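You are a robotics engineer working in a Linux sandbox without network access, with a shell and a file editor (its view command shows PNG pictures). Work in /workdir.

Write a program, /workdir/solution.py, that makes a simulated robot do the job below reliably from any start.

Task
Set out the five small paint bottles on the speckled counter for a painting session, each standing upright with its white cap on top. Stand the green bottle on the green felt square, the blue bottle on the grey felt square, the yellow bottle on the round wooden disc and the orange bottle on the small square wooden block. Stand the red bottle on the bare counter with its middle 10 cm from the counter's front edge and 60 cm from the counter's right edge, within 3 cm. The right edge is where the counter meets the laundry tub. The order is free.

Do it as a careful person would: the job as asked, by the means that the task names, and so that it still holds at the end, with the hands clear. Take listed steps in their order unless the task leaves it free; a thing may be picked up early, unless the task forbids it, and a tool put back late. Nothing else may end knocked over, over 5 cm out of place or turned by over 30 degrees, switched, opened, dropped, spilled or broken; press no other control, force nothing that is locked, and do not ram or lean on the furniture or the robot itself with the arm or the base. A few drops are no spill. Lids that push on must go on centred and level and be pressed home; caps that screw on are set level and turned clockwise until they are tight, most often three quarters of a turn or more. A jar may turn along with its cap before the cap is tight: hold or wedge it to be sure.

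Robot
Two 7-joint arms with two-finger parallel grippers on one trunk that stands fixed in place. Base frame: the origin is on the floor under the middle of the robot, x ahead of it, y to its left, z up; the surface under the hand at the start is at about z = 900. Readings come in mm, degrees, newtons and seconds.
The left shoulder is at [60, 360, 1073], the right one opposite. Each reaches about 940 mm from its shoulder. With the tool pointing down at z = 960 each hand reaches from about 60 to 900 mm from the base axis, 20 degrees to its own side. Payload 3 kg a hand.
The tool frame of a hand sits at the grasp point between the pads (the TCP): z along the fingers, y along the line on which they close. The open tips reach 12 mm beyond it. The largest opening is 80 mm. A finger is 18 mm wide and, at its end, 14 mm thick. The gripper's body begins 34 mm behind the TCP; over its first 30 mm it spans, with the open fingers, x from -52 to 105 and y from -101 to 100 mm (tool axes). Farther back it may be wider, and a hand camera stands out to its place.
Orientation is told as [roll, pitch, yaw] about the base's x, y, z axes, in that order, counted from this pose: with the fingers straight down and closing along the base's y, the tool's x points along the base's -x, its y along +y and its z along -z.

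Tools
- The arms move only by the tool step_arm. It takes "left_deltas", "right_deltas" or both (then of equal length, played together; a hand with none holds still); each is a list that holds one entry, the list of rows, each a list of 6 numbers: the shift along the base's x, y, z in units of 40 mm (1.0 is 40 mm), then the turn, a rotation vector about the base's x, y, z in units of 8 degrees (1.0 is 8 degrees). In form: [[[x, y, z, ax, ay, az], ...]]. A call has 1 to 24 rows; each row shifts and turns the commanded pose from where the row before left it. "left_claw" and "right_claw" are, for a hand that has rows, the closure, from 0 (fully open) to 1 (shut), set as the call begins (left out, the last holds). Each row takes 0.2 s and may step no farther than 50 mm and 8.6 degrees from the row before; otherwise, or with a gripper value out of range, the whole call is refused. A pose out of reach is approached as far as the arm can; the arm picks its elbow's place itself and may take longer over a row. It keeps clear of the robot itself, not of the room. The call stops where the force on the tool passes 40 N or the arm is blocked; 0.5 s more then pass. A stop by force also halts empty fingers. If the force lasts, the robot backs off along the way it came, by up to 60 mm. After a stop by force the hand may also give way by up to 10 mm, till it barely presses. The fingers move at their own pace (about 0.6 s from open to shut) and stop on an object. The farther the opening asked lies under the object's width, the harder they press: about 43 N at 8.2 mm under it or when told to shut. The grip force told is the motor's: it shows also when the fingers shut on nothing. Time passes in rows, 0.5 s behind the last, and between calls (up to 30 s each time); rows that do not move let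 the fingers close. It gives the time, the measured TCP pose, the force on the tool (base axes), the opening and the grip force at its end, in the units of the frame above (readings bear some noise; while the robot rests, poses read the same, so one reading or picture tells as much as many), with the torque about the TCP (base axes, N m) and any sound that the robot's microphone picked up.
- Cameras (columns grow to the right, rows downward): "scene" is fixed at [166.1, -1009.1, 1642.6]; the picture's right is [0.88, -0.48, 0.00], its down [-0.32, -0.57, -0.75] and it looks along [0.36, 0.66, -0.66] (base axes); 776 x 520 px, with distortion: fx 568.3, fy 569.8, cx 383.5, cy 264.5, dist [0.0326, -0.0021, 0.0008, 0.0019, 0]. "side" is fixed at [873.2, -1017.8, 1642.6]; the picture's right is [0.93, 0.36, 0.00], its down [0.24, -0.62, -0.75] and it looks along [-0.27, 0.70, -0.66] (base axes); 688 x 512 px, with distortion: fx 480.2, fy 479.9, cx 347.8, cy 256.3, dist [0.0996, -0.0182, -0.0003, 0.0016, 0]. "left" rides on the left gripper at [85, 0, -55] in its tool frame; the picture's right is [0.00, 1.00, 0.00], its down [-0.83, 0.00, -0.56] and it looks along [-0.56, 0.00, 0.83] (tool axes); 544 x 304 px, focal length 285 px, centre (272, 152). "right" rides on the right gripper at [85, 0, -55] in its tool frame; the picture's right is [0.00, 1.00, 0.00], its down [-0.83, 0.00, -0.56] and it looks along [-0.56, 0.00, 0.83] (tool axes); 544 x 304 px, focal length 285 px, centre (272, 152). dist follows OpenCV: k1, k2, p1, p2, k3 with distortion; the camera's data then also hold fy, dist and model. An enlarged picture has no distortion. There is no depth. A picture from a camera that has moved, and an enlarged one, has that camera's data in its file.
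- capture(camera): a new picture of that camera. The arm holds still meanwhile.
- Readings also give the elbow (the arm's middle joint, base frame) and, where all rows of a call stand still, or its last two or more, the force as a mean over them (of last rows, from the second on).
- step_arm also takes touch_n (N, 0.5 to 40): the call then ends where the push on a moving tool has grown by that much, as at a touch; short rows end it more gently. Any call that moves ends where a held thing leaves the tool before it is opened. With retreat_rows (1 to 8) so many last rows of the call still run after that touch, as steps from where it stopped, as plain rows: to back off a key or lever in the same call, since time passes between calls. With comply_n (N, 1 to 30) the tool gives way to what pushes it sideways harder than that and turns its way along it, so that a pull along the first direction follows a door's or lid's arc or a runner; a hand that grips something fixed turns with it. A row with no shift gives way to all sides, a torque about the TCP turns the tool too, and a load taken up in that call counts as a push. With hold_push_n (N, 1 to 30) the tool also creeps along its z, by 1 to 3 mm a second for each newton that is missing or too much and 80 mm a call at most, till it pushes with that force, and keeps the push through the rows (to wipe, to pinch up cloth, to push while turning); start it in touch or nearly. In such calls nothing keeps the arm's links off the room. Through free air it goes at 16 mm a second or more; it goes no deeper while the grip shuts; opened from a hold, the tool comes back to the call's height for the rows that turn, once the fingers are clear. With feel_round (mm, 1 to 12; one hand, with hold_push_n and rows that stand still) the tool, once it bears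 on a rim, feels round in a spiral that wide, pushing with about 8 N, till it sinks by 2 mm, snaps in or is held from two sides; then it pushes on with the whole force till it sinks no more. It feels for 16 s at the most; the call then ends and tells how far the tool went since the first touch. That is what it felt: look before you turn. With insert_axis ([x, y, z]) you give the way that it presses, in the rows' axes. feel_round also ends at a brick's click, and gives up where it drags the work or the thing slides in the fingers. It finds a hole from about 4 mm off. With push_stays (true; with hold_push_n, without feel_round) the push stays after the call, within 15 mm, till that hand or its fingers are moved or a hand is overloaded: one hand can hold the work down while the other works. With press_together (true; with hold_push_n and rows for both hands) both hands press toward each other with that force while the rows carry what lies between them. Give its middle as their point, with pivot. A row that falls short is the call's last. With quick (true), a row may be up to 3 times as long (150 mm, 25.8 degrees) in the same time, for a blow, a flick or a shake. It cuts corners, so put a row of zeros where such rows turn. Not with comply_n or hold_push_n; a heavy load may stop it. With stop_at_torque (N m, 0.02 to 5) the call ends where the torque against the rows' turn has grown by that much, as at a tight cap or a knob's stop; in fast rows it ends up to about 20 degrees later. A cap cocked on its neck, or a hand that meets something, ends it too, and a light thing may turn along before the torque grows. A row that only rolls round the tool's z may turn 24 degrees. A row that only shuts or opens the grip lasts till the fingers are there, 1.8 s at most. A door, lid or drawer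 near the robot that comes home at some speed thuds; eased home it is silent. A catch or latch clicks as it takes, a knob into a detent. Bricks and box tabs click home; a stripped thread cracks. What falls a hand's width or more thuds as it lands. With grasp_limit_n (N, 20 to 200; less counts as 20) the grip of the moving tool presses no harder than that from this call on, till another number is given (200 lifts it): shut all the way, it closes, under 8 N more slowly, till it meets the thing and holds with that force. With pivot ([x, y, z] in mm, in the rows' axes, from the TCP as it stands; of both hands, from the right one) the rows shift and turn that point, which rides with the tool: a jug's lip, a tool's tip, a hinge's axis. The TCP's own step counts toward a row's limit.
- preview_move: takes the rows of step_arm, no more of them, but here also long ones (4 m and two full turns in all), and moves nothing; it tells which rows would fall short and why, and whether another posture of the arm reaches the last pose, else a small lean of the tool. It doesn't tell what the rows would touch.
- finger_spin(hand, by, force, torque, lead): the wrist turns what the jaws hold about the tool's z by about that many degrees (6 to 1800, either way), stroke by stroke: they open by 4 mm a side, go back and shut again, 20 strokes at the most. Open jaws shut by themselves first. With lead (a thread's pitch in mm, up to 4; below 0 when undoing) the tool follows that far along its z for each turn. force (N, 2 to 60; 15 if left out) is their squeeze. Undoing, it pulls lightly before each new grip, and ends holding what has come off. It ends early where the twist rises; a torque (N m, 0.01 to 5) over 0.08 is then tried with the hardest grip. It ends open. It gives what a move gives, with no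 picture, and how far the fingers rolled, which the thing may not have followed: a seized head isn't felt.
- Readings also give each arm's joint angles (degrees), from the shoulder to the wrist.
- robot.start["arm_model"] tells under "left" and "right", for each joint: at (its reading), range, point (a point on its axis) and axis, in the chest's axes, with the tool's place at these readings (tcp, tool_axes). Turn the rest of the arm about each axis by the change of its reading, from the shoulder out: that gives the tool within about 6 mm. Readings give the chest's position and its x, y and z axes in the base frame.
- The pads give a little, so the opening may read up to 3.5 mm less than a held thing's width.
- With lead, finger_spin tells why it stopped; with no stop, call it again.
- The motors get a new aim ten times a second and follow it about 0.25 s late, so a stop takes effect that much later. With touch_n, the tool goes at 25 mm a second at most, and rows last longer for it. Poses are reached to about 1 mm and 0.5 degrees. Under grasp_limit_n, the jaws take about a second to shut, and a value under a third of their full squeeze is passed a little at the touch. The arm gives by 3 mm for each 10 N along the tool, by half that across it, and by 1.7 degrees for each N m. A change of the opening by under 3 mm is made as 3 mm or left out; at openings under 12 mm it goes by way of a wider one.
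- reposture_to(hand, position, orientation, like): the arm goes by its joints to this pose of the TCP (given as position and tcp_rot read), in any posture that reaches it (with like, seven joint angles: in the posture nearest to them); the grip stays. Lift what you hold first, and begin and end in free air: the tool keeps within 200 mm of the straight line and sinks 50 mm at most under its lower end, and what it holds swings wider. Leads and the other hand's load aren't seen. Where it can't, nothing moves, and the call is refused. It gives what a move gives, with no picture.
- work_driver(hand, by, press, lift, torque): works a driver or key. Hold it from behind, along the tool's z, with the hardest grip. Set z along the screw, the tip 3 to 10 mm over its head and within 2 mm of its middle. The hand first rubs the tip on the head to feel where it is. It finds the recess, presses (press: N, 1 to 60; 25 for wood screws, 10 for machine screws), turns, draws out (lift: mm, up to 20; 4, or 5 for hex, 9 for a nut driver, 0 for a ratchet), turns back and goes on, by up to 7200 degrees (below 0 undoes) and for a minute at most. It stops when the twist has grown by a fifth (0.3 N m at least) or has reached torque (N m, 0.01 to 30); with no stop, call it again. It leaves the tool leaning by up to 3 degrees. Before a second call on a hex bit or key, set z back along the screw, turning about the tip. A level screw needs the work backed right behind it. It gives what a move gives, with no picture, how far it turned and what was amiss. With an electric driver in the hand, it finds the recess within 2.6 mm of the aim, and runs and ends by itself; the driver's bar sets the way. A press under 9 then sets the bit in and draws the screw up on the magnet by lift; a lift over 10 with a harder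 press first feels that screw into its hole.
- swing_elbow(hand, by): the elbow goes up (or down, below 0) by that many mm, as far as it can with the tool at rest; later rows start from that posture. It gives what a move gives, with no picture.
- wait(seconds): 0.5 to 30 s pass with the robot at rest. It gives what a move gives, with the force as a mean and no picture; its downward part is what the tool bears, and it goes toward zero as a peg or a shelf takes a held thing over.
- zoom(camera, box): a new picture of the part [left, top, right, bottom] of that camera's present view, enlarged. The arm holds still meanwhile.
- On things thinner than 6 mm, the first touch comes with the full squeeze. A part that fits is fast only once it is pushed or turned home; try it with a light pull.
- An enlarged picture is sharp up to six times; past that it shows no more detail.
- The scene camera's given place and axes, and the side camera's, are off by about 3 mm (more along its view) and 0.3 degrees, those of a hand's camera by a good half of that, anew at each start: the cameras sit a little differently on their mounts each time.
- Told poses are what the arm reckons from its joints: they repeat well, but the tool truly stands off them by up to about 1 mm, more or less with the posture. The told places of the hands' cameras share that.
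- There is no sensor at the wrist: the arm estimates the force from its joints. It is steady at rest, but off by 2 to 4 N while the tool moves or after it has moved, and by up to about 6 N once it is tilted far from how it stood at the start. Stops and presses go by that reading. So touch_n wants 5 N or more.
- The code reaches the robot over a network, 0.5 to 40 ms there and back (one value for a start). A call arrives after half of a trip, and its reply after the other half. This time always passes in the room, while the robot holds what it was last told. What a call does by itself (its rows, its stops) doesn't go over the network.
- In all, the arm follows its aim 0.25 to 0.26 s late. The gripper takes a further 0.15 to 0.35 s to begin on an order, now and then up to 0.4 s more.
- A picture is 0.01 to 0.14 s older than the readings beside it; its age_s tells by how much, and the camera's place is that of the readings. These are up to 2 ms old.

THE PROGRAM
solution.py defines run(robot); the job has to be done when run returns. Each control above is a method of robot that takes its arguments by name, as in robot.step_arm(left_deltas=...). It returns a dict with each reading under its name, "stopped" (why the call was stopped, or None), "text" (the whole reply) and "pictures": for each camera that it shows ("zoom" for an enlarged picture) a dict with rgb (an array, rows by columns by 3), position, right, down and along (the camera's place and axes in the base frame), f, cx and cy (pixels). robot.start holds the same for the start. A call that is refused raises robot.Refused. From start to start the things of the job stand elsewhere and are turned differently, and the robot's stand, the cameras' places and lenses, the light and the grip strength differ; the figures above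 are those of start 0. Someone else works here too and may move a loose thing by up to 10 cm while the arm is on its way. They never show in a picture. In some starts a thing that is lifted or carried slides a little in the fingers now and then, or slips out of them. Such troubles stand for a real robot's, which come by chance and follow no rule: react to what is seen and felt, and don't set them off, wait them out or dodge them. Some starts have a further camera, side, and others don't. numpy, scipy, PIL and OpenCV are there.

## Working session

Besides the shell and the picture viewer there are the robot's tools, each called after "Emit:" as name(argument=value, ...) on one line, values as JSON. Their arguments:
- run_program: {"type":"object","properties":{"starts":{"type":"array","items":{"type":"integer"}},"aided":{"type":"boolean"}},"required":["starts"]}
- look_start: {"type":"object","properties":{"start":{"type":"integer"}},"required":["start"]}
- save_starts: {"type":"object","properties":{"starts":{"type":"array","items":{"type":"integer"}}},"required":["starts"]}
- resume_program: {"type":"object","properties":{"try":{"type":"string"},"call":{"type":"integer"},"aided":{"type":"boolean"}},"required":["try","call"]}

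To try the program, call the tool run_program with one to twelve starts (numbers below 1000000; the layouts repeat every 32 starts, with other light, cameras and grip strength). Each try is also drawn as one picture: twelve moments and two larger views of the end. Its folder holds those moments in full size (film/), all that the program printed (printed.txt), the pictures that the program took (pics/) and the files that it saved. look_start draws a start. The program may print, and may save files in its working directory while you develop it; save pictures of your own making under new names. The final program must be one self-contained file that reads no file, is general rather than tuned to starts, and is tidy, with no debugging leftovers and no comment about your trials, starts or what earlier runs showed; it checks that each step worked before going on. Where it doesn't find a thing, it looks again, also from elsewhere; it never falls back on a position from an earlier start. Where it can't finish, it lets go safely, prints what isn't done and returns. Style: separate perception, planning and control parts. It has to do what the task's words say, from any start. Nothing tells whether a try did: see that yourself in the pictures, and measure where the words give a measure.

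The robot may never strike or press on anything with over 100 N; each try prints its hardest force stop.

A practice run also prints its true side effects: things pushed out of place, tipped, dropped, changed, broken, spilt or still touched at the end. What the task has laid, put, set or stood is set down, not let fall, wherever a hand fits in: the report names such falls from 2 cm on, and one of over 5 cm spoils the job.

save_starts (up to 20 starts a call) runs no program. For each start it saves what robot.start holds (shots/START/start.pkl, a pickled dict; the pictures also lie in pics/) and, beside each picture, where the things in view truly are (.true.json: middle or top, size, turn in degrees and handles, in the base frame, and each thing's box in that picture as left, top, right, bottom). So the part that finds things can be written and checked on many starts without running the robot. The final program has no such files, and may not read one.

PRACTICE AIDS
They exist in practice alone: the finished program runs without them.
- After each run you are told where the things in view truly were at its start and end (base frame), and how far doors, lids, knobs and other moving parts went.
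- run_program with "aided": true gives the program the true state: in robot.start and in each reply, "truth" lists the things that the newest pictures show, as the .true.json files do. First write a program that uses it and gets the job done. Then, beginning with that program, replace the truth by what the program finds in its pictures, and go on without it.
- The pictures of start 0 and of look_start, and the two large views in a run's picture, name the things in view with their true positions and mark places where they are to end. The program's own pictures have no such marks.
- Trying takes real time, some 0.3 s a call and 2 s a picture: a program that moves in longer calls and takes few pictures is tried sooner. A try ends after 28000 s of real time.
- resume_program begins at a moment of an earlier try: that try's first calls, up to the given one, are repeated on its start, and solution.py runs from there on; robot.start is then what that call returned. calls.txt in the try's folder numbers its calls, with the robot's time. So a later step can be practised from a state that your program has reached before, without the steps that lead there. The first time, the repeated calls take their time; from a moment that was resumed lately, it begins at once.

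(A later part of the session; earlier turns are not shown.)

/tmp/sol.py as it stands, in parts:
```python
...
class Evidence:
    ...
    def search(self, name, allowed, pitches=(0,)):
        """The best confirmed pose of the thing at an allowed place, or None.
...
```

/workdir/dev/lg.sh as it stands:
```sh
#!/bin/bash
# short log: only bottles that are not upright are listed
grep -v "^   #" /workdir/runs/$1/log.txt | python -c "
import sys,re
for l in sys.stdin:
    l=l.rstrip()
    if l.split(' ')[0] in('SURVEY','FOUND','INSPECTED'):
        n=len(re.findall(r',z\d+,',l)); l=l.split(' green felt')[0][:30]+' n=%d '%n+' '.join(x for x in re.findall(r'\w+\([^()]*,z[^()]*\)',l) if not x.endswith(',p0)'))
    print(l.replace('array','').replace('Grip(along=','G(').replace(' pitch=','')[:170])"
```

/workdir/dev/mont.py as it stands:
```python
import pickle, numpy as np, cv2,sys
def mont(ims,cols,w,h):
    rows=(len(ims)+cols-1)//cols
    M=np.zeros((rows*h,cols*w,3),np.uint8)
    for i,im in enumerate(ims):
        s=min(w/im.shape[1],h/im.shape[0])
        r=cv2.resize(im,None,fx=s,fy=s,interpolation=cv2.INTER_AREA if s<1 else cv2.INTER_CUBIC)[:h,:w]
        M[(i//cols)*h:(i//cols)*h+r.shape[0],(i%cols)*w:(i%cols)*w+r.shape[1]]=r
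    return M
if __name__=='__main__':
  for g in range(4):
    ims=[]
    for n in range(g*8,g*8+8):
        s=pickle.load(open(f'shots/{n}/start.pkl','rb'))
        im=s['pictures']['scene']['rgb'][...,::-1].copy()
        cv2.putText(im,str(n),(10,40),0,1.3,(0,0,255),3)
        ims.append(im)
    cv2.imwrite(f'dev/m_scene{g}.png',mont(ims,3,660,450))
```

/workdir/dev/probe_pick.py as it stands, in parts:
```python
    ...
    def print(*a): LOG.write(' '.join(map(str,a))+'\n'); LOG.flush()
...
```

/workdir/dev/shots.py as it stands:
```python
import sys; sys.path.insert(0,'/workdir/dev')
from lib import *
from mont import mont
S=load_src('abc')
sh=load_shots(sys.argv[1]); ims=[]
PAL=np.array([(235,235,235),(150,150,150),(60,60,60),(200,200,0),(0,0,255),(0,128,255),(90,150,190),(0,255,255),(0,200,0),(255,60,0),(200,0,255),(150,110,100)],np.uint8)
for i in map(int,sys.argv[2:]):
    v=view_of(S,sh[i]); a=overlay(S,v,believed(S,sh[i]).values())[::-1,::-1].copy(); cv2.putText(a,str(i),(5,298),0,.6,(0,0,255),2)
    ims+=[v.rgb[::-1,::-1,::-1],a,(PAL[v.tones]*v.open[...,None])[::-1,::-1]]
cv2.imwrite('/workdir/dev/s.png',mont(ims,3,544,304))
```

View /workdir/dev/s.png

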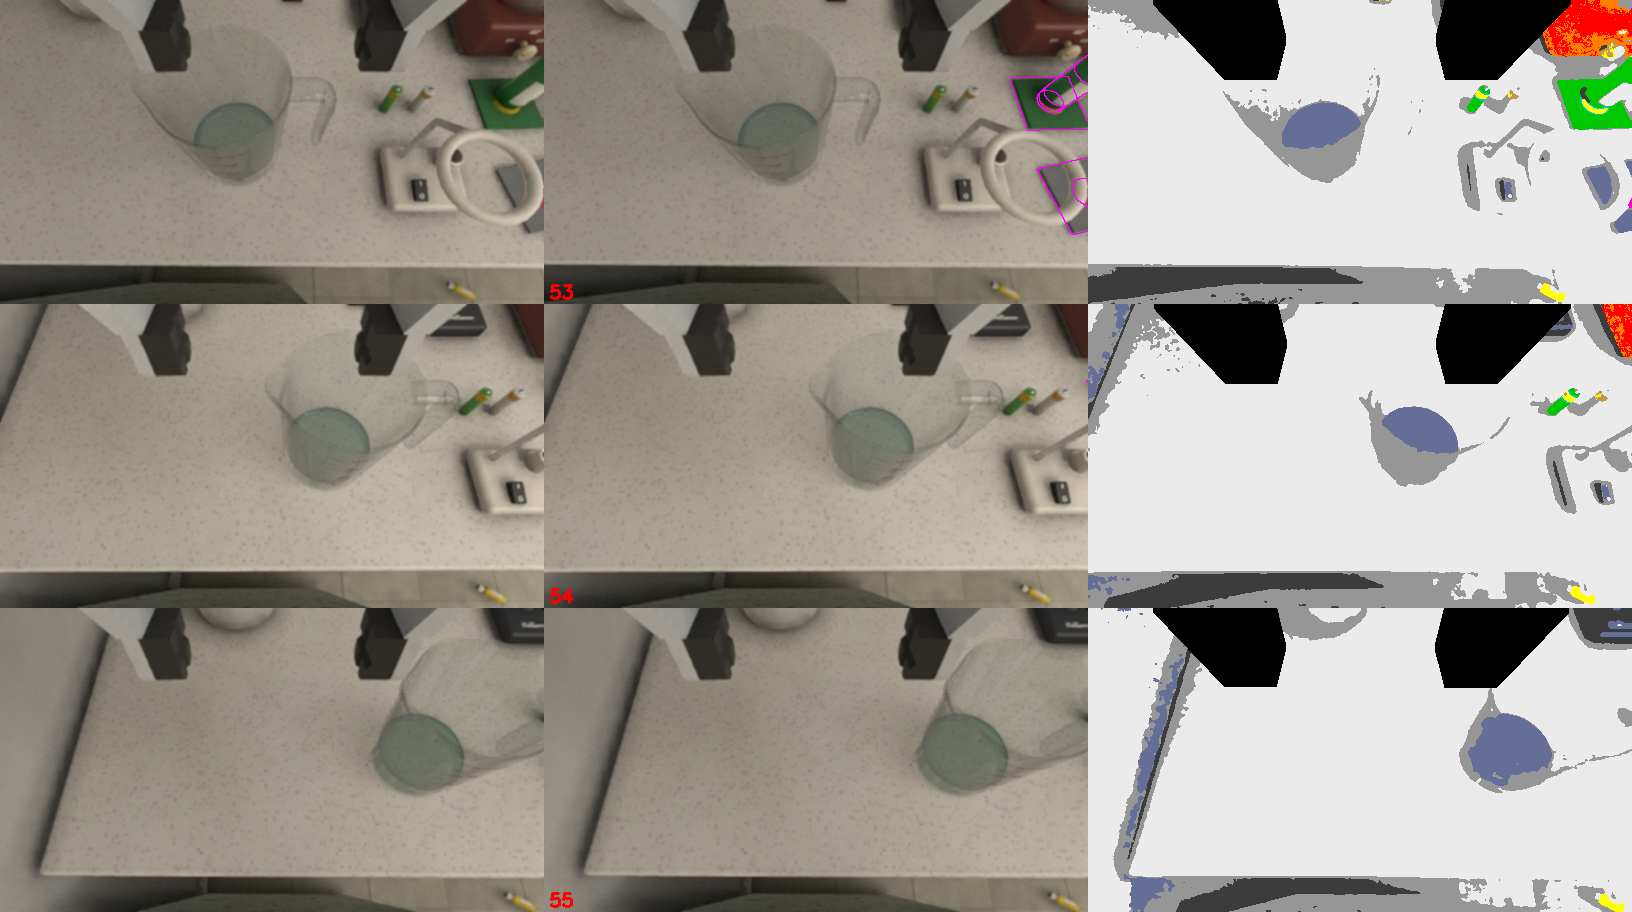

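View /workdir/start0/pics/000_scene.png

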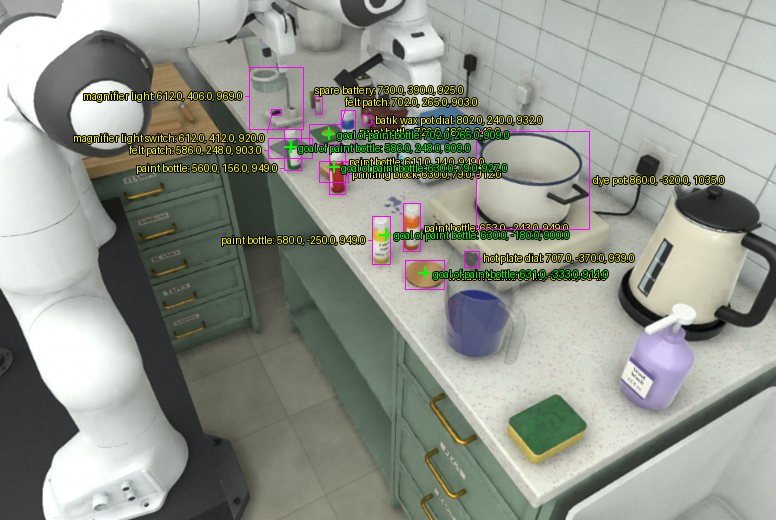

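```bash
cd /workdir && python - <<'E'
import glob,re
n=up=0; runs=0; slipruns=0
for f in sorted(glob.glob('runs/0*/log.txt')):
    L=open(f).read().split('\n'); runs+=1; got=False
    for i,l in enumerate(L):
        if l.startswith('PRINT') and ('left the tool' in l or 'slipped out' in l):
            ch=[x for x in L[:i] if x.startswith('CHOSE')][-1]
            name=re.search(r"\('(\w+)'",ch).group(1)
            fo=next((x for x in L[i:] if x.startswith('FOUND')),'')
            m=re.search(r'(?<!\w )'+name+r'\(([^)]*)\)',fo) or re.search(name+r'\(([^)]*)\)',fo)
            st=[x for x in L[:i] if 'left the tool' in x and x.startswith('   #')]
            pos=re.search(r'-> (\[[^\]]*\])',st[-1]).group(1) if st else ''
            print(f[5:-8],name,re.search(r"G[\d,.-]+|Grip\([^)]*\)",ch).group(0) if re.search(r"G[\d,.-]+|Grip\([^)]*\)",ch) else '',pos,m and m.group(1)); got=True
    slipruns+=got
print(runs,slipruns)
E
```

```text
008_start4 blue Grip(along=73, pitch=0) [579.4, -345.1, 1023.6] 180,944,z900,y0,p0
008_start4 orange Grip(along=73, pitch=0) [299.5, -561.2, 1041.8] 134,566,z900,y0,p0
011_start10 orange Grip(along=73, pitch=0) [620.6, -190.9, 1033.7] 139,543,z900,y0,p0
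012_start10 green G68,-50 [587.1, 120.0, 970.9] 90,842,z916,y39,p90
012_start10 green G68,-90 [583.9, 141.9, 965.0] 98,894,z916,y281,p90
012_start10 green G68,-50 [581.0, 191.2, 1012.7] 137,887,z916,y323,p90
012_start10 green G68,-70 [597.8, 154.4, 964.1] 125,900,z916,y314,p90
012_start10 green G73,0 [611.5, 169.2, 1023.8] 131,904,z900,y0,p0
012_start11 yellow G73,0 [571.2, -172.5, 1025.6] 41,555,z900,y0,p0
012_start11 green G73,0 [584.0, 235.4, 1024.5] 55,964,z900,y0,p0
012_start12 blue G68,-50 [660.4, 244.7, 1012.9] 211,928,z916,y7,p90
012_start12 blue G45,-90 [684.7, 249.5, 1002.1] 194,927,z916,y7,p90
012_start12 red G73,0 [567.0, 70.1, 1017.7] 92,787,z900,y0,p0
014_start119 orange G73,0 [659.7, -57.0, 1042.4] 183,672,z900,y0,p0
014_start125 red G73,0 [578.3, 19.6, 1017.6] 131,694,z916,y300,p90
014_start126 red G73,0 [578.6, -59.9, 1018.6] 98,713,z900,y0,p0
014_start126 red G73,0 [578.7, -88.7, 1017.8] 101,684,z900,y0,p0
014_start126 red G73,0 [578.4, -131.5, 1013.3] 35,602,z916,y181,p90
015_start10 green G73,0 [548.7, 224.4, 1017.6] 70,958,z900,y0,p0
015_start10 blue G73,0 [581.6, 216.4, 1023.4] 100,952,z900,y0,p0
015_start10 red G73,0 [598.2, 63.3, 1018.7] 277,978,z930,y48,p48
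015_start4 green G73,0 [537.1, -236.6, 1024.6] 73,991,z900,y0,p0
015_start4 yellow G73,-15 [232.2, -581.7, 1026.0] 90,544,z900,y0,p0
66 10
```

```bash
cd /workdir && dev/lg.sh 015_start10; grep -n -A42 "CHOSE.*'red', 'right', 'G73,0', '\[59" runs/015_start10/log.txt | cut -c1-330 | head -70; echo; dev/lg.sh 015_start12; dev/lg.sh 015_start22
```

```text
SURVEY cpu 22 Counter(origin=a n=9 
CHOSE cpu 0.8 ('blue', 'left', 'G73,0', '[660 222 973 y40 p0]', '[540 321 979 y40 p0]', 'z1024', ([32., 20.]))
STAGED drop blue
PRINT Interrupted: staged drop
FIND_AGAIN {'blue'}
FOUND cpu 2 n=9 blue(113,981,z916,y262,p90)
CHOSE cpu 0.7 ('green', 'left', 'G73,0', '[549 223 973 y-20 p0]', '[671 103 973 y-20 p0]', 'z1018', ([75., 22.]))
PRINT Interrupted: stopped in row 1 (left hand): the held thing left the tool; the commanded pose is now the measured one
FIND_AGAIN {'green'}
FOUND cpu 2 n=9 blue(113,981,z916,y262,p90)
CHOSE cpu 0.8 ('green', 'left', 'G73,0', '[550 226 973 y0 p0]', '[671 107 973 y-0 p0]', 'z1018', ([74., 26.]))
CHOSE cpu 2.0 ('blue', 'left', 'G68,-90', '[591 231 920 y-98 p0]', '[581 220 920 y20 p0]', 'z965', ([62., 48.]))
CHOSE cpu 0.2 ('blue', 'left', 'G68,-50', '[581 221 920 y20 p40]', '[581 215 968 y20 p-50]', 'z1013', ([35., 72.]))
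CHOSE cpu 0.8 ('blue', 'left', 'G73,0', '[576 215 973 y40 p0]', '[540 321 979 y40 p0]', 'z1024', ([66., 20.]))
PRINT Interrupted: stopped in row 5 (left hand): the held thing left the tool; the commanded pose is now the measured one
FIND_AGAIN {'blue'}
FOUND cpu 2 n=9 
CHOSE cpu 0.9 ('blue', 'left', 'G73,0', '[580 220 973 y40 p0]', '[540 321 979 y40 p0]', 'z1024', ([69., 20.]))
CHOSE cpu 0.7 ('red', 'right', 'G73,0', '[598 63 973 y-10 p0]', '[582 -131 973 y-50 p0]', 'z1018', ([28., 17.]))
PRINT Interrupted: stopped in row 4 (right hand): the held thing left the tool; the commanded pose is now the measured one
FIND_AGAIN {'red'}
FOUND cpu 3 n=9 red(277,978,z930,y48,p48)
CHOSE cpu 0.6 ('red', 'left', 'G45,68', '[756 245 960 y-132 p20]', '[551 -24 920 y-80 p-22]', 'z1005', ([-11.,  72.]))
PRINT Interrupted: not where expected: red
FIND_AGAIN {'red'}
FOUND cpu 2 n=9 
CHOSE cpu 0.7 ('red', 'right', 'G73,0', '[595 67 973 y-20 p0]', '[582 -131 973 y-50 p0]', 'z1018', ([26., 17.]))
CHOSE cpu 0.2 ('orange', 'right', 'G73,0', '[621 -191 973 y-10 p0]', '[668 -34 997 y-10 p0]', 'z1042', ([13., 41.]))
CHOSE cpu 0.2 ('yellow', 'right', 'G73,0', '[564 -215 973 y-60 p0]', '[583 -306 981 y-50 p0]', 'z1026', ([26., 19.]))
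CHOSE cpu 0.1 ('green', 'left', 'G73,0', '[670 109 973 y20 p0]', '[648 348 979 y90 p0]', 'z1024', ([25.,  7.]))
CHOSE cpu 0.0 None
INSPECTED set() n=9 
CHOSE cpu 0.0 None
PRINT All five bottles stand on their places.
PRINT calls 338 shots 82 clock 432.4 cpu 47
171:CHOSE cpu 0.7 ('red', 'right', 'G73,0', '[598 63 973 y-10 p0]', '[582 -131 973 y-50 p0]', 'z1018', array([28., 17.]))
172-   #202 t257 right 1 rows {'right_claw': 0.25} -> [330.8, -500.3, 1250.8] [0.1, 0.1, 0.1] w 59.9 F [1.7, 1.4, -1.5]  
173-   #204 t262 right 17 rows  -> [597.6, 64.4, 1128.0] [0.0, 0.0, -10.1] w 59.9 F [1.4, -0.2, -0.5]  
174-   #205 shot 48 right
175-   #206 t263 right 4 rows  -> [598.1, 62.6, 1033.6] [0.0, -0.1, -10.0] w 59.9 F [0.9, 0.1, 0.3]  
176-   #207 shot 49 right
177-   #208 t264 right 1 rows  -> [598.4, 61.8, 1032.8] [-0.1, -0.1, -10.0] w 59.9 F [0.2, 0.4, 0.6]  
178-   #209 t267 right 12 rows {'touch_n': 8} -> [598.4, 63.3, 971.7] [-0.1, -0.1, -10.0] w 59.9 F [0.4, 0.8, 0.8]  
179-   #210 t269 right 1 rows {'right_claw': 1.0} -> [598.3, 63.7, 972.1] [-0.1, -0.1, -10.0] w 30.7 F [0.9, 0.2, 0.2]  
180-   #212 t271 right 4 rows  -> [598.2, 63.3, 1018.7] [0.4, 0.2, -9.9] w 20.7 F [1.2, 0.1, -1.8] stopped in row 4 (right hand): the held thing left the tool; the commanded pose is now the measured one 
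181-PRINT Interrupted: stopped in row 4 (right hand): the held thing left the tool; the commanded pose is now the measured one
182-   #214 t274 right 6 rows  -> [598.4, 63.1, 1127.3] [0.4, 0.2, -10.0] w 0.0 F [0.6, 1.5, -1.5]  
183-FIND_AGAIN {'red'}
184-   #216 t276 right 1 rows {'right_claw': 0.25} -> [598.5, 63.0, 1127.1] [0.2, 0.2, -10.0] w 59.9 F [1.3, 1.1, -0.3]  
185-   #218 t278 right 5 rows  -> [553.0, -11.2, 1168.8] [0.0, 12.0, 0.0] w 59.9 F [1.1, -0.2, -0.2]  
186-   #219 shot 50 right
187-   #220 t282 right 16 rows  -> [330.3, -500.5, 1249.6] [-0.2, 0.0, 0.2] w 59.9 F [1.5, 2.0, -0.1]  
188-   #222 t286 left 15 rows  -> [553.3, 78.5, 1167.8] [0.1, 12.1, 0.4] w 60.7 F [0.2, 0.0, -1.7]  
189-   #223 shot 51 left
190-   #225 t287 left 5 rows  -> [552.7, 168.8, 1168.4] [0.0, 12.1, 0.2] w 60.7 F [-0.6, 0.7, -0.9]  
191-   #226 shot 52 left
192-FOUND cpu 3 green felt(168,1079,z900,y-5,p0) grey felt(56,1051,z900,y-17,p0) disc(101,425,z900,y0,p0) block(187,698,z900,y-5,p0) yellow(81,516,z900,y0,p0) orange(139,540,z900,y0,p0) green(189,840,z900,y0,p0) blue(55,1051,z906,y0,p0) red(277,978,z930,y48,p48)
193-CHOSE cpu 0.6 ('red', 'left', 'G45,68', '[756 245 960 y-132 p20]', '[551 -24 920 y-80 p-22]', 'z1005', array([-11.,  72.]))
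194-   #228 t295 left 20 rows  -> [742.7, 229.1, 1127.7] [0.1, 20.0, -132.4] w 60.7 F [-0.8, -1.2, -1.1]  
195-   #229 shot 53 left
196-PRINT Interrupted: not where expected: red
197-FIND_AGAIN {'red'}
198-   #231 t300 left 21 rows  -> [552.6, 168.6, 1169.5] [0.0, 11.9, 0.6] w 60.7 F [-0.3, -0.8, -2.6]  
199-   #232 shot 54 left
200-   #234 t302 left 5 rows  -> [551.6, 258.8, 1167.9] [-0.2, 11.9, -0.1] w 60.7 F [0.3, 0.5, -0.7]  
201-   #235 shot 55 left
202-   #237 t303 left 5 rows  -> [552.2, 348.6, 1169.3] [0.1, 12.1, 0.4] w 60.7 F [-0.5, -0.2, -1.2]  
203-   #238 shot 56 left
204-FOUND cpu 2 green felt(168,1079,z900,y-5,p0) grey felt(56,1051,z900,y-17,p0) disc(101,425,z900,y0,p0) block(187,698,z900,y-5,p0) yellow(81,516,z900,y0,p0) orange(139,540,z900,y0,p0) green(189,840,z900,y0,p0) blue(55,1051,z906,y0,p0) red(114,798,z900,y0,p0)
205-   #239 t308 left 10 rows  -> [329.1, 499.1, 1249.6] [-0.1, 0.0, 0.1] w 60.7 F [0.3, -0.8, -0.1]  
206:CHOSE cpu 0.7 ('red', 'right', 'G73,0', '[595 67 973 y-20 p0]', '[582 -131 973 y-50 p0]', 'z1018', array([26., 17.]))
207-   #241 t313 right 17 rows  -> [594.9, 68.2, 1125.5] [-0.1, 0.1, -19.9] w 59.9 F [1.0, 0.5, -0.6]  
208-   #242 shot 57 right
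209-   #243 t314 right 4 rows  -> [593.9, 67.0, 1033.7] [0.0, 0.1, -19.9] w 59.9 F [0.5, 0.6, 0.5]  
210-   #244 shot 58 right
211-   #245 t315 right 1 rows  -> [596.0, 64.0, 1033.1] [0.0, 0.1, -19.9] w 59.9 F [1.1, 1.6, 0.2]  
212-   #246 t318 right 13 rows {'touch_n': 8} -> [596.6, 64.0, 973.5] [0.3, -0.3, -20.3] w 59.9 F [1.1, -0.3, 1.1]  
213-   #247 t320 right 1 rows {'right_claw': 1.0} -> [596.5, 64.2, 973.8] [0.3, -0.3, -20.4] w 30.3 F [0.6, -0.1, 0.7]  
214-   #249 t322 right 4 rows  -> [596.4, 63.2, 1017.3] [-0.2, -0.6, -20.4] w 30.3 F [1.0, 0.2, -1.4]  
215-   #250 t324 right 9 rows  -> [582.5, -66.1, 1018.4] [0.1, 0.2, -40.5] w 30.3 F [0.5, 1.1, -0.5]  
216-   #251 shot 59 right
217-   #252 t326 right 4 rows  -> [581.4, -130.9, 1017.8] [0.1, 0.2, -50.0] w 30.3 F [0.5, 1.1, 0.1]  
218-   #253 shot 60 right
219-   #254 t327 right 2 rows  -> [581.5, -131.8, 1012.8] [-0.1, -0.4, -49.9] w 30.3 F [0.5, -0.2, -0.1]  
220-   #255 t332 right 23 rows {'touch_n': 6} -> [581.9, -131.8, 973.6] [0.1, 0.1, -49.9] w 30.3 F [1.4, 0.0, 2.0] stopped in row 22 (right hand): the force on the tool changed by as much as was asked; the commanded pose now lies on the row's line, as far along as the tool got 
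221-   #256 t333 right 1 rows {'right_claw': 0.25} -> [581.9, -131.8, 973.6] [0.1, 0.1, -49.9] w 60.7 F [1.3, -0.1, 2.0]  
222-   #258 t335 right 5 rows  -> [581.1, -131.7, 1033.7] [-0.3, 0.2, -49.9] w 60.7 F [1.9, 0.7, -1.6]  
223-   #259 shot 61 right
224-CHOSE cpu 0.2 ('orange', 'right', 'G73,0', '[621 -191 973 y-10 p0]', '[668 -34 997 y-10 p0]', 'z1042', array([13., 41.]))
225-   #261 t338 right 9 rows  -> [622.2, -191.1, 1126.6] [0.4, 0.1, -9.9] w 60.7 F [0.5, 1.7, -1.2]  
226-   #262 shot 62 right
227-   #263 t339 right 4 rows  -> [621.1, -190.8, 1033.1] [-0.1, -0.2, -10.1] w 60.7 F [0.5, 0.2, 2.1]  
228-   #264 shot 63 right
229-   #265 t340 right 1 rows  -> [620.1, -190.4, 1033.9] [-0.1, -0.2, -10.1] w 60.7 F [1.2, -0.1, 1.7]  
230-   #266 t343 right 13 rows {'touch_n': 8} -> [620.5, -190.6, 972.4] [-0.3, 0.2, -10.1] w 60.7 F [0.9, 0.7, 2.2]  
231-   #267 t345 right 1 rows {'right_claw': 1.0} -> [620.4, -190.4, 972.2] [-0.3, 0.2, -10.1] w 30.7 F [0.9, 0.8, 1.9]  
232-   #269 t348 right 6 rows  -> [620.0, -190.7, 1041.2] [0.1, 0.5, -10.1] w 30.7 F [1.7, 0.5, -2.0]  
233-   #270 t350 right 10 rows  -> [660.4, -56.0, 1042.8] [-0.1, -0.2, -10.1] w 30.7 F [0.2, -1.0, -1.2]  
234-   #271 shot 64 right
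235-   #272 t351 right 2 rows  -> [668.6, -34.0, 1042.1] [0.3, 0.2, -9.7] w 30.7 F [1.0, -1.0, -1.3]  
236-   #273 shot 65 right
237-   #274 t352 right 2 rows  -> [670.9, -33.4, 1036.5] [-0.1, -0.1, -10.2] w 30.7 F [0.3, 0.9, 1.2]  
238-   #275 t357 right 24 rows {'touch_n': 6} -> [671.1, -33.0, 996.0] [-0.1, -0.1, -10.2] w 30.7 F [1.0, 1.1, -0.4] stopped in row 24 (right hand): the force on the tool changed by as much as was asked; the commanded pose now lies on the row's line, as far along as the tool got 
239-   #276 t358 right 1 rows {'right_claw': 0.25} -> [671.0, -32.9, 996.0] [-0.1, -0.1, -10.2] w 59.6 F [0.9, 1.0, -0.3]  
240-   #278 t361 right 5 rows  -> [671.0, -33.3, 1055.7] [-0.1, -0.1, -10.2] w 59.6 F [0.9, -0.1, -1.8]  

SURVEY cpu 19 Counter(origin=a n=9 
CHOSE cpu 0.8 ('blue', 'left', 'G73,0', '[667 280 973 y30 p0]', '[536 349 979 y30 p0]', 'z1024', ([28., 28.]))
STAGED drop blue
PRINT Interrupted: staged drop
FIND_AGAIN {'blue'}
FOUND cpu 2 n=9 blue(131,1019,z916,y146,p90)
CHOSE cpu 1.6 ('yellow', 'right', 'G73,0', '[542 -120 973 y-20 p0]', '[522 -276 981 y-50 p0]', 'z1026', ([16., 22.]))
STAGED drop yellow
PRINT Interrupted: staged drop
FIND_AGAIN {'yellow'}
FOUND cpu 2 n=9 blue(131,1019,z916,y146,p90) yellow(103,514,z916,y-14,p90)
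CHOSE cpu 0.8 ('orange', 'right', 'G73,0', '[610 -131 973 y0 p0]', '[578 19 973 y0 p0]', 'z1018', ([24., 50.]))
CHOSE cpu 1.3 ('yellow', 'right', 'G45,-90', '[577 -164 920 y-14 p0]', '[548 -165 920 y140 p0]', 'z965', ([31., 24.]))
CHOSE cpu 1.1 ('yellow', 'right', 'G68,-50', '[531 -151 920 y141 p40]', '[548 -163 968 y40 p-50]', 'z1013', ([79., 50.]))
CHOSE cpu 1.7 ('red', 'left', 'G73,0', '[560 154 973 y-50 p0]', '[578 -79 973 y-60 p0]', 'z1018', ([36., 29.]))
CHOSE cpu 1.1 ('blue', 'left', 'G22,90', '[630 324 920 y-6 p0]', '[607 159 920 y-120 p0]', 'z965', ([24., 27.]))
CHOSE cpu 0.2 ('blue', 'left', 'G68,-50', '[632 201 920 y60 p40]', '[607 184 968 y60 p-50]', 'z1013', ([-7., 54.]))
CHOSE cpu 0.3 ('blue', 'left', 'G73,0', '[607 183 973 y10 p0]', '[536 349 979 y30 p0]', 'z1024', ([42., 28.]))
CHOSE cpu 0.3 ('yellow', 'right', 'G73,0', '[549 -163 973 y-60 p0]', '[522 -276 981 y-60 p0]', 'z1026', ([30., 26.]))
CHOSE cpu 0.2 ('orange', 'right', 'G73,0', '[578 18 973 y60 p0]', '[671 -23 997 y60 p0]', 'z1042', ([31., 26.]))
PRINT Interrupted: not where expected: red
FIND_AGAIN {'red'}
FOUND cpu 0 n=9 
CHOSE cpu 0.2 ('orange', 'right', 'G73,0', '[580 16 973 y60 p0]', '[671 -23 997 y60 p0]', 'z1042', ([30., 26.]))
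CHOSE cpu 0.1 ('green', 'left', 'G73,0', '[527 269 973 y-60 p0]', '[677 413 979 y0 p0]', 'z1024', ([ 8., 11.]))
CHOSE cpu 0.0 None
INSPECTED set() n=9 
CHOSE cpu 0.0 None
PRINT All five bottles stand on their places.
PRINT calls 337 shots 81 clock 462.2 cpu 39
SURVEY cpu 20 Counter(origin=a n=9 
CHOSE cpu 0.6 ('blue', 'right', 'G73,0', '[587 -335 973 y30 p0]', '[580 -199 979 y30 p0]', 'z1024', ([27., 28.]))
CHOSE cpu 0.4 ('green', 'right', 'G73,0', '[471 -259 973 y70 p0]', '[666 -269 979 y80 p0]', 'z1024', ([39., 25.]))
CHOSE cpu 0.3 ('orange', 'right', 'G73,0', '[269 -610 973 y-70 p0]', '[533 -454 997 y-50 p0]', 'z1042', ([17., 27.]))
STAGED drop orange
PRINT Interrupted: staged drop
FIND_AGAIN {'orange'}
FOUND cpu 2 n=9 orange(124,934,z916,y22,p90)
CHOSE cpu 1.8 ('orange', 'right', 'G68,-90', '[553 -312 920 y22 p0]', '[540 -323 920 y-60 p0]', 'z1005', ([45., 32.]))
CHOSE cpu 0.2 ('orange', 'right', 'G68,-50', '[540 -322 920 y-59 p40]', '[543 -319 968 y0 p-50]', 'z1013', ([11., 26.]))
CHOSE cpu 0.4 ('red', 'right', 'G73,0', '[419 -382 973 y-20 p0]', '[283 -539 973 y-20 p0]', 'z1018', ([97., 25.]))
STAGED drop red
PRINT Interrupted: staged drop
FIND_AGAIN {'red'}
FOUND cpu 3 n=9 red(98,724,z916,y45,p90)
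CHOSE cpu 0.1 ('red', 'right', 'G68,-50', '[382 -436 920 y45 p40]', '[391 -472 968 y40 p-50]', 'z1013', ([33., 28.]))
CHOSE cpu 0.4 ('red', 'right', 'G73,0', '[389 -472 973 y-30 p0]', '[283 -539 973 y-30 p0]', 'z1018', ([50., 42.]))
PRINT Interrupted: not where expected: green
FIND_AGAIN {'green'}
FOUND cpu 0 n=9 
CHOSE cpu 0.4 ('red', 'right', 'G73,0', '[389 -472 973 y-30 p0]', '[283 -539 973 y-30 p0]', 'z1018', ([50., 42.]))
CHOSE cpu 0.1 ('orange', 'right', 'G73,0', '[531 -322 973 y-40 p0]', '[533 -454 997 y-40 p0]', 'z1042', ([31., 27.]))
CHOSE cpu 0.0 ('yellow', 'right', 'G73,-15', '[198 -553 973 y60 p-15]', '[154 -650 981 y-100 p-15]', 'z1026', ([39., 37.]))
CHOSE cpu 0.0 None
INSPECTED set() n=9 
CHOSE cpu 0.0 None
PRINT All five bottles stand on their places.
PRINT calls 282 shots 68 clock 375.4 cpu 35
```

```bash
cd /workdir && cat dev/lib.py; python dev/shots.py 015_start10 51 52 53
```

```text
import sys,pickle,glob,types
import numpy as np,cv2
def load_src(parts='abcde'):
    src=''.join(open(f).read() for f in sorted(glob.glob('/workdir/src/?_*.py')) if f.split('/')[-1][0] in parts)
    m=types.ModuleType('sol'); sys.modules['sol']=m; exec(compile(src,'sol','exec'),m.__dict__); open('/tmp/sol.py','w').write(src); return m
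NAMES=['green','green felt','blue','grey felt','yellow','disc','orange','block','red']
def truth_things(T):
    L=[t for t in T if t['name'] in('paint bottle','felt patch','printing block','wooden blank')]
    assert len(L)==9,len(L); return dict(zip(NAMES,L))
def mkview(S,s):
    r,p,y=s['rot']; v=S.View(s['pic'],S.Pose(np.array(s['pos']),S.tool_turn(y,p,r)),s['width']); v.rgb=s['pic']['rgb']; v.hand=s['hand']; return v
PAL=np.array([(0,0,0),(235,235,235),(140,140,140),(60,60,60),(200,200,0),(0,0,255),(0,128,255),(90,150,190),(0,255,255),(0,200,0),(255,60,0),(200,0,255)],np.uint8)
def overlay(S,v,things):
    im=v.rgb[...,::-1].copy()
    for t in things:
        d=t.draw(v)
        if d:
            w,c=d; c=np.where(c>1,c,0).astype(np.uint8); e=cv2.morphologyEx(c,cv2.MORPH_GRADIENT,np.ones((2,2)))>0; im[w][e]=(255,0,255)
    return im
def load_shots(run):
    sh=pickle.load(open(f'/workdir/runs/{run}/shots.pkl','rb'))
    for s in sh: s['pic']['rgb']=cv2.imdecode(s['pic']['rgb'],1)
    return sh
def view_of(S,s):
    v=S.View(s['pic'],s['hand'],S.Pose(*s['pose']),s['width']); v.rgb=s['pic']['rgb']; return v
def believed(S,s): return {k:S.Thing(k,S.Pose(*p)) for k,p in (s['things'] or {}).items()}
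```

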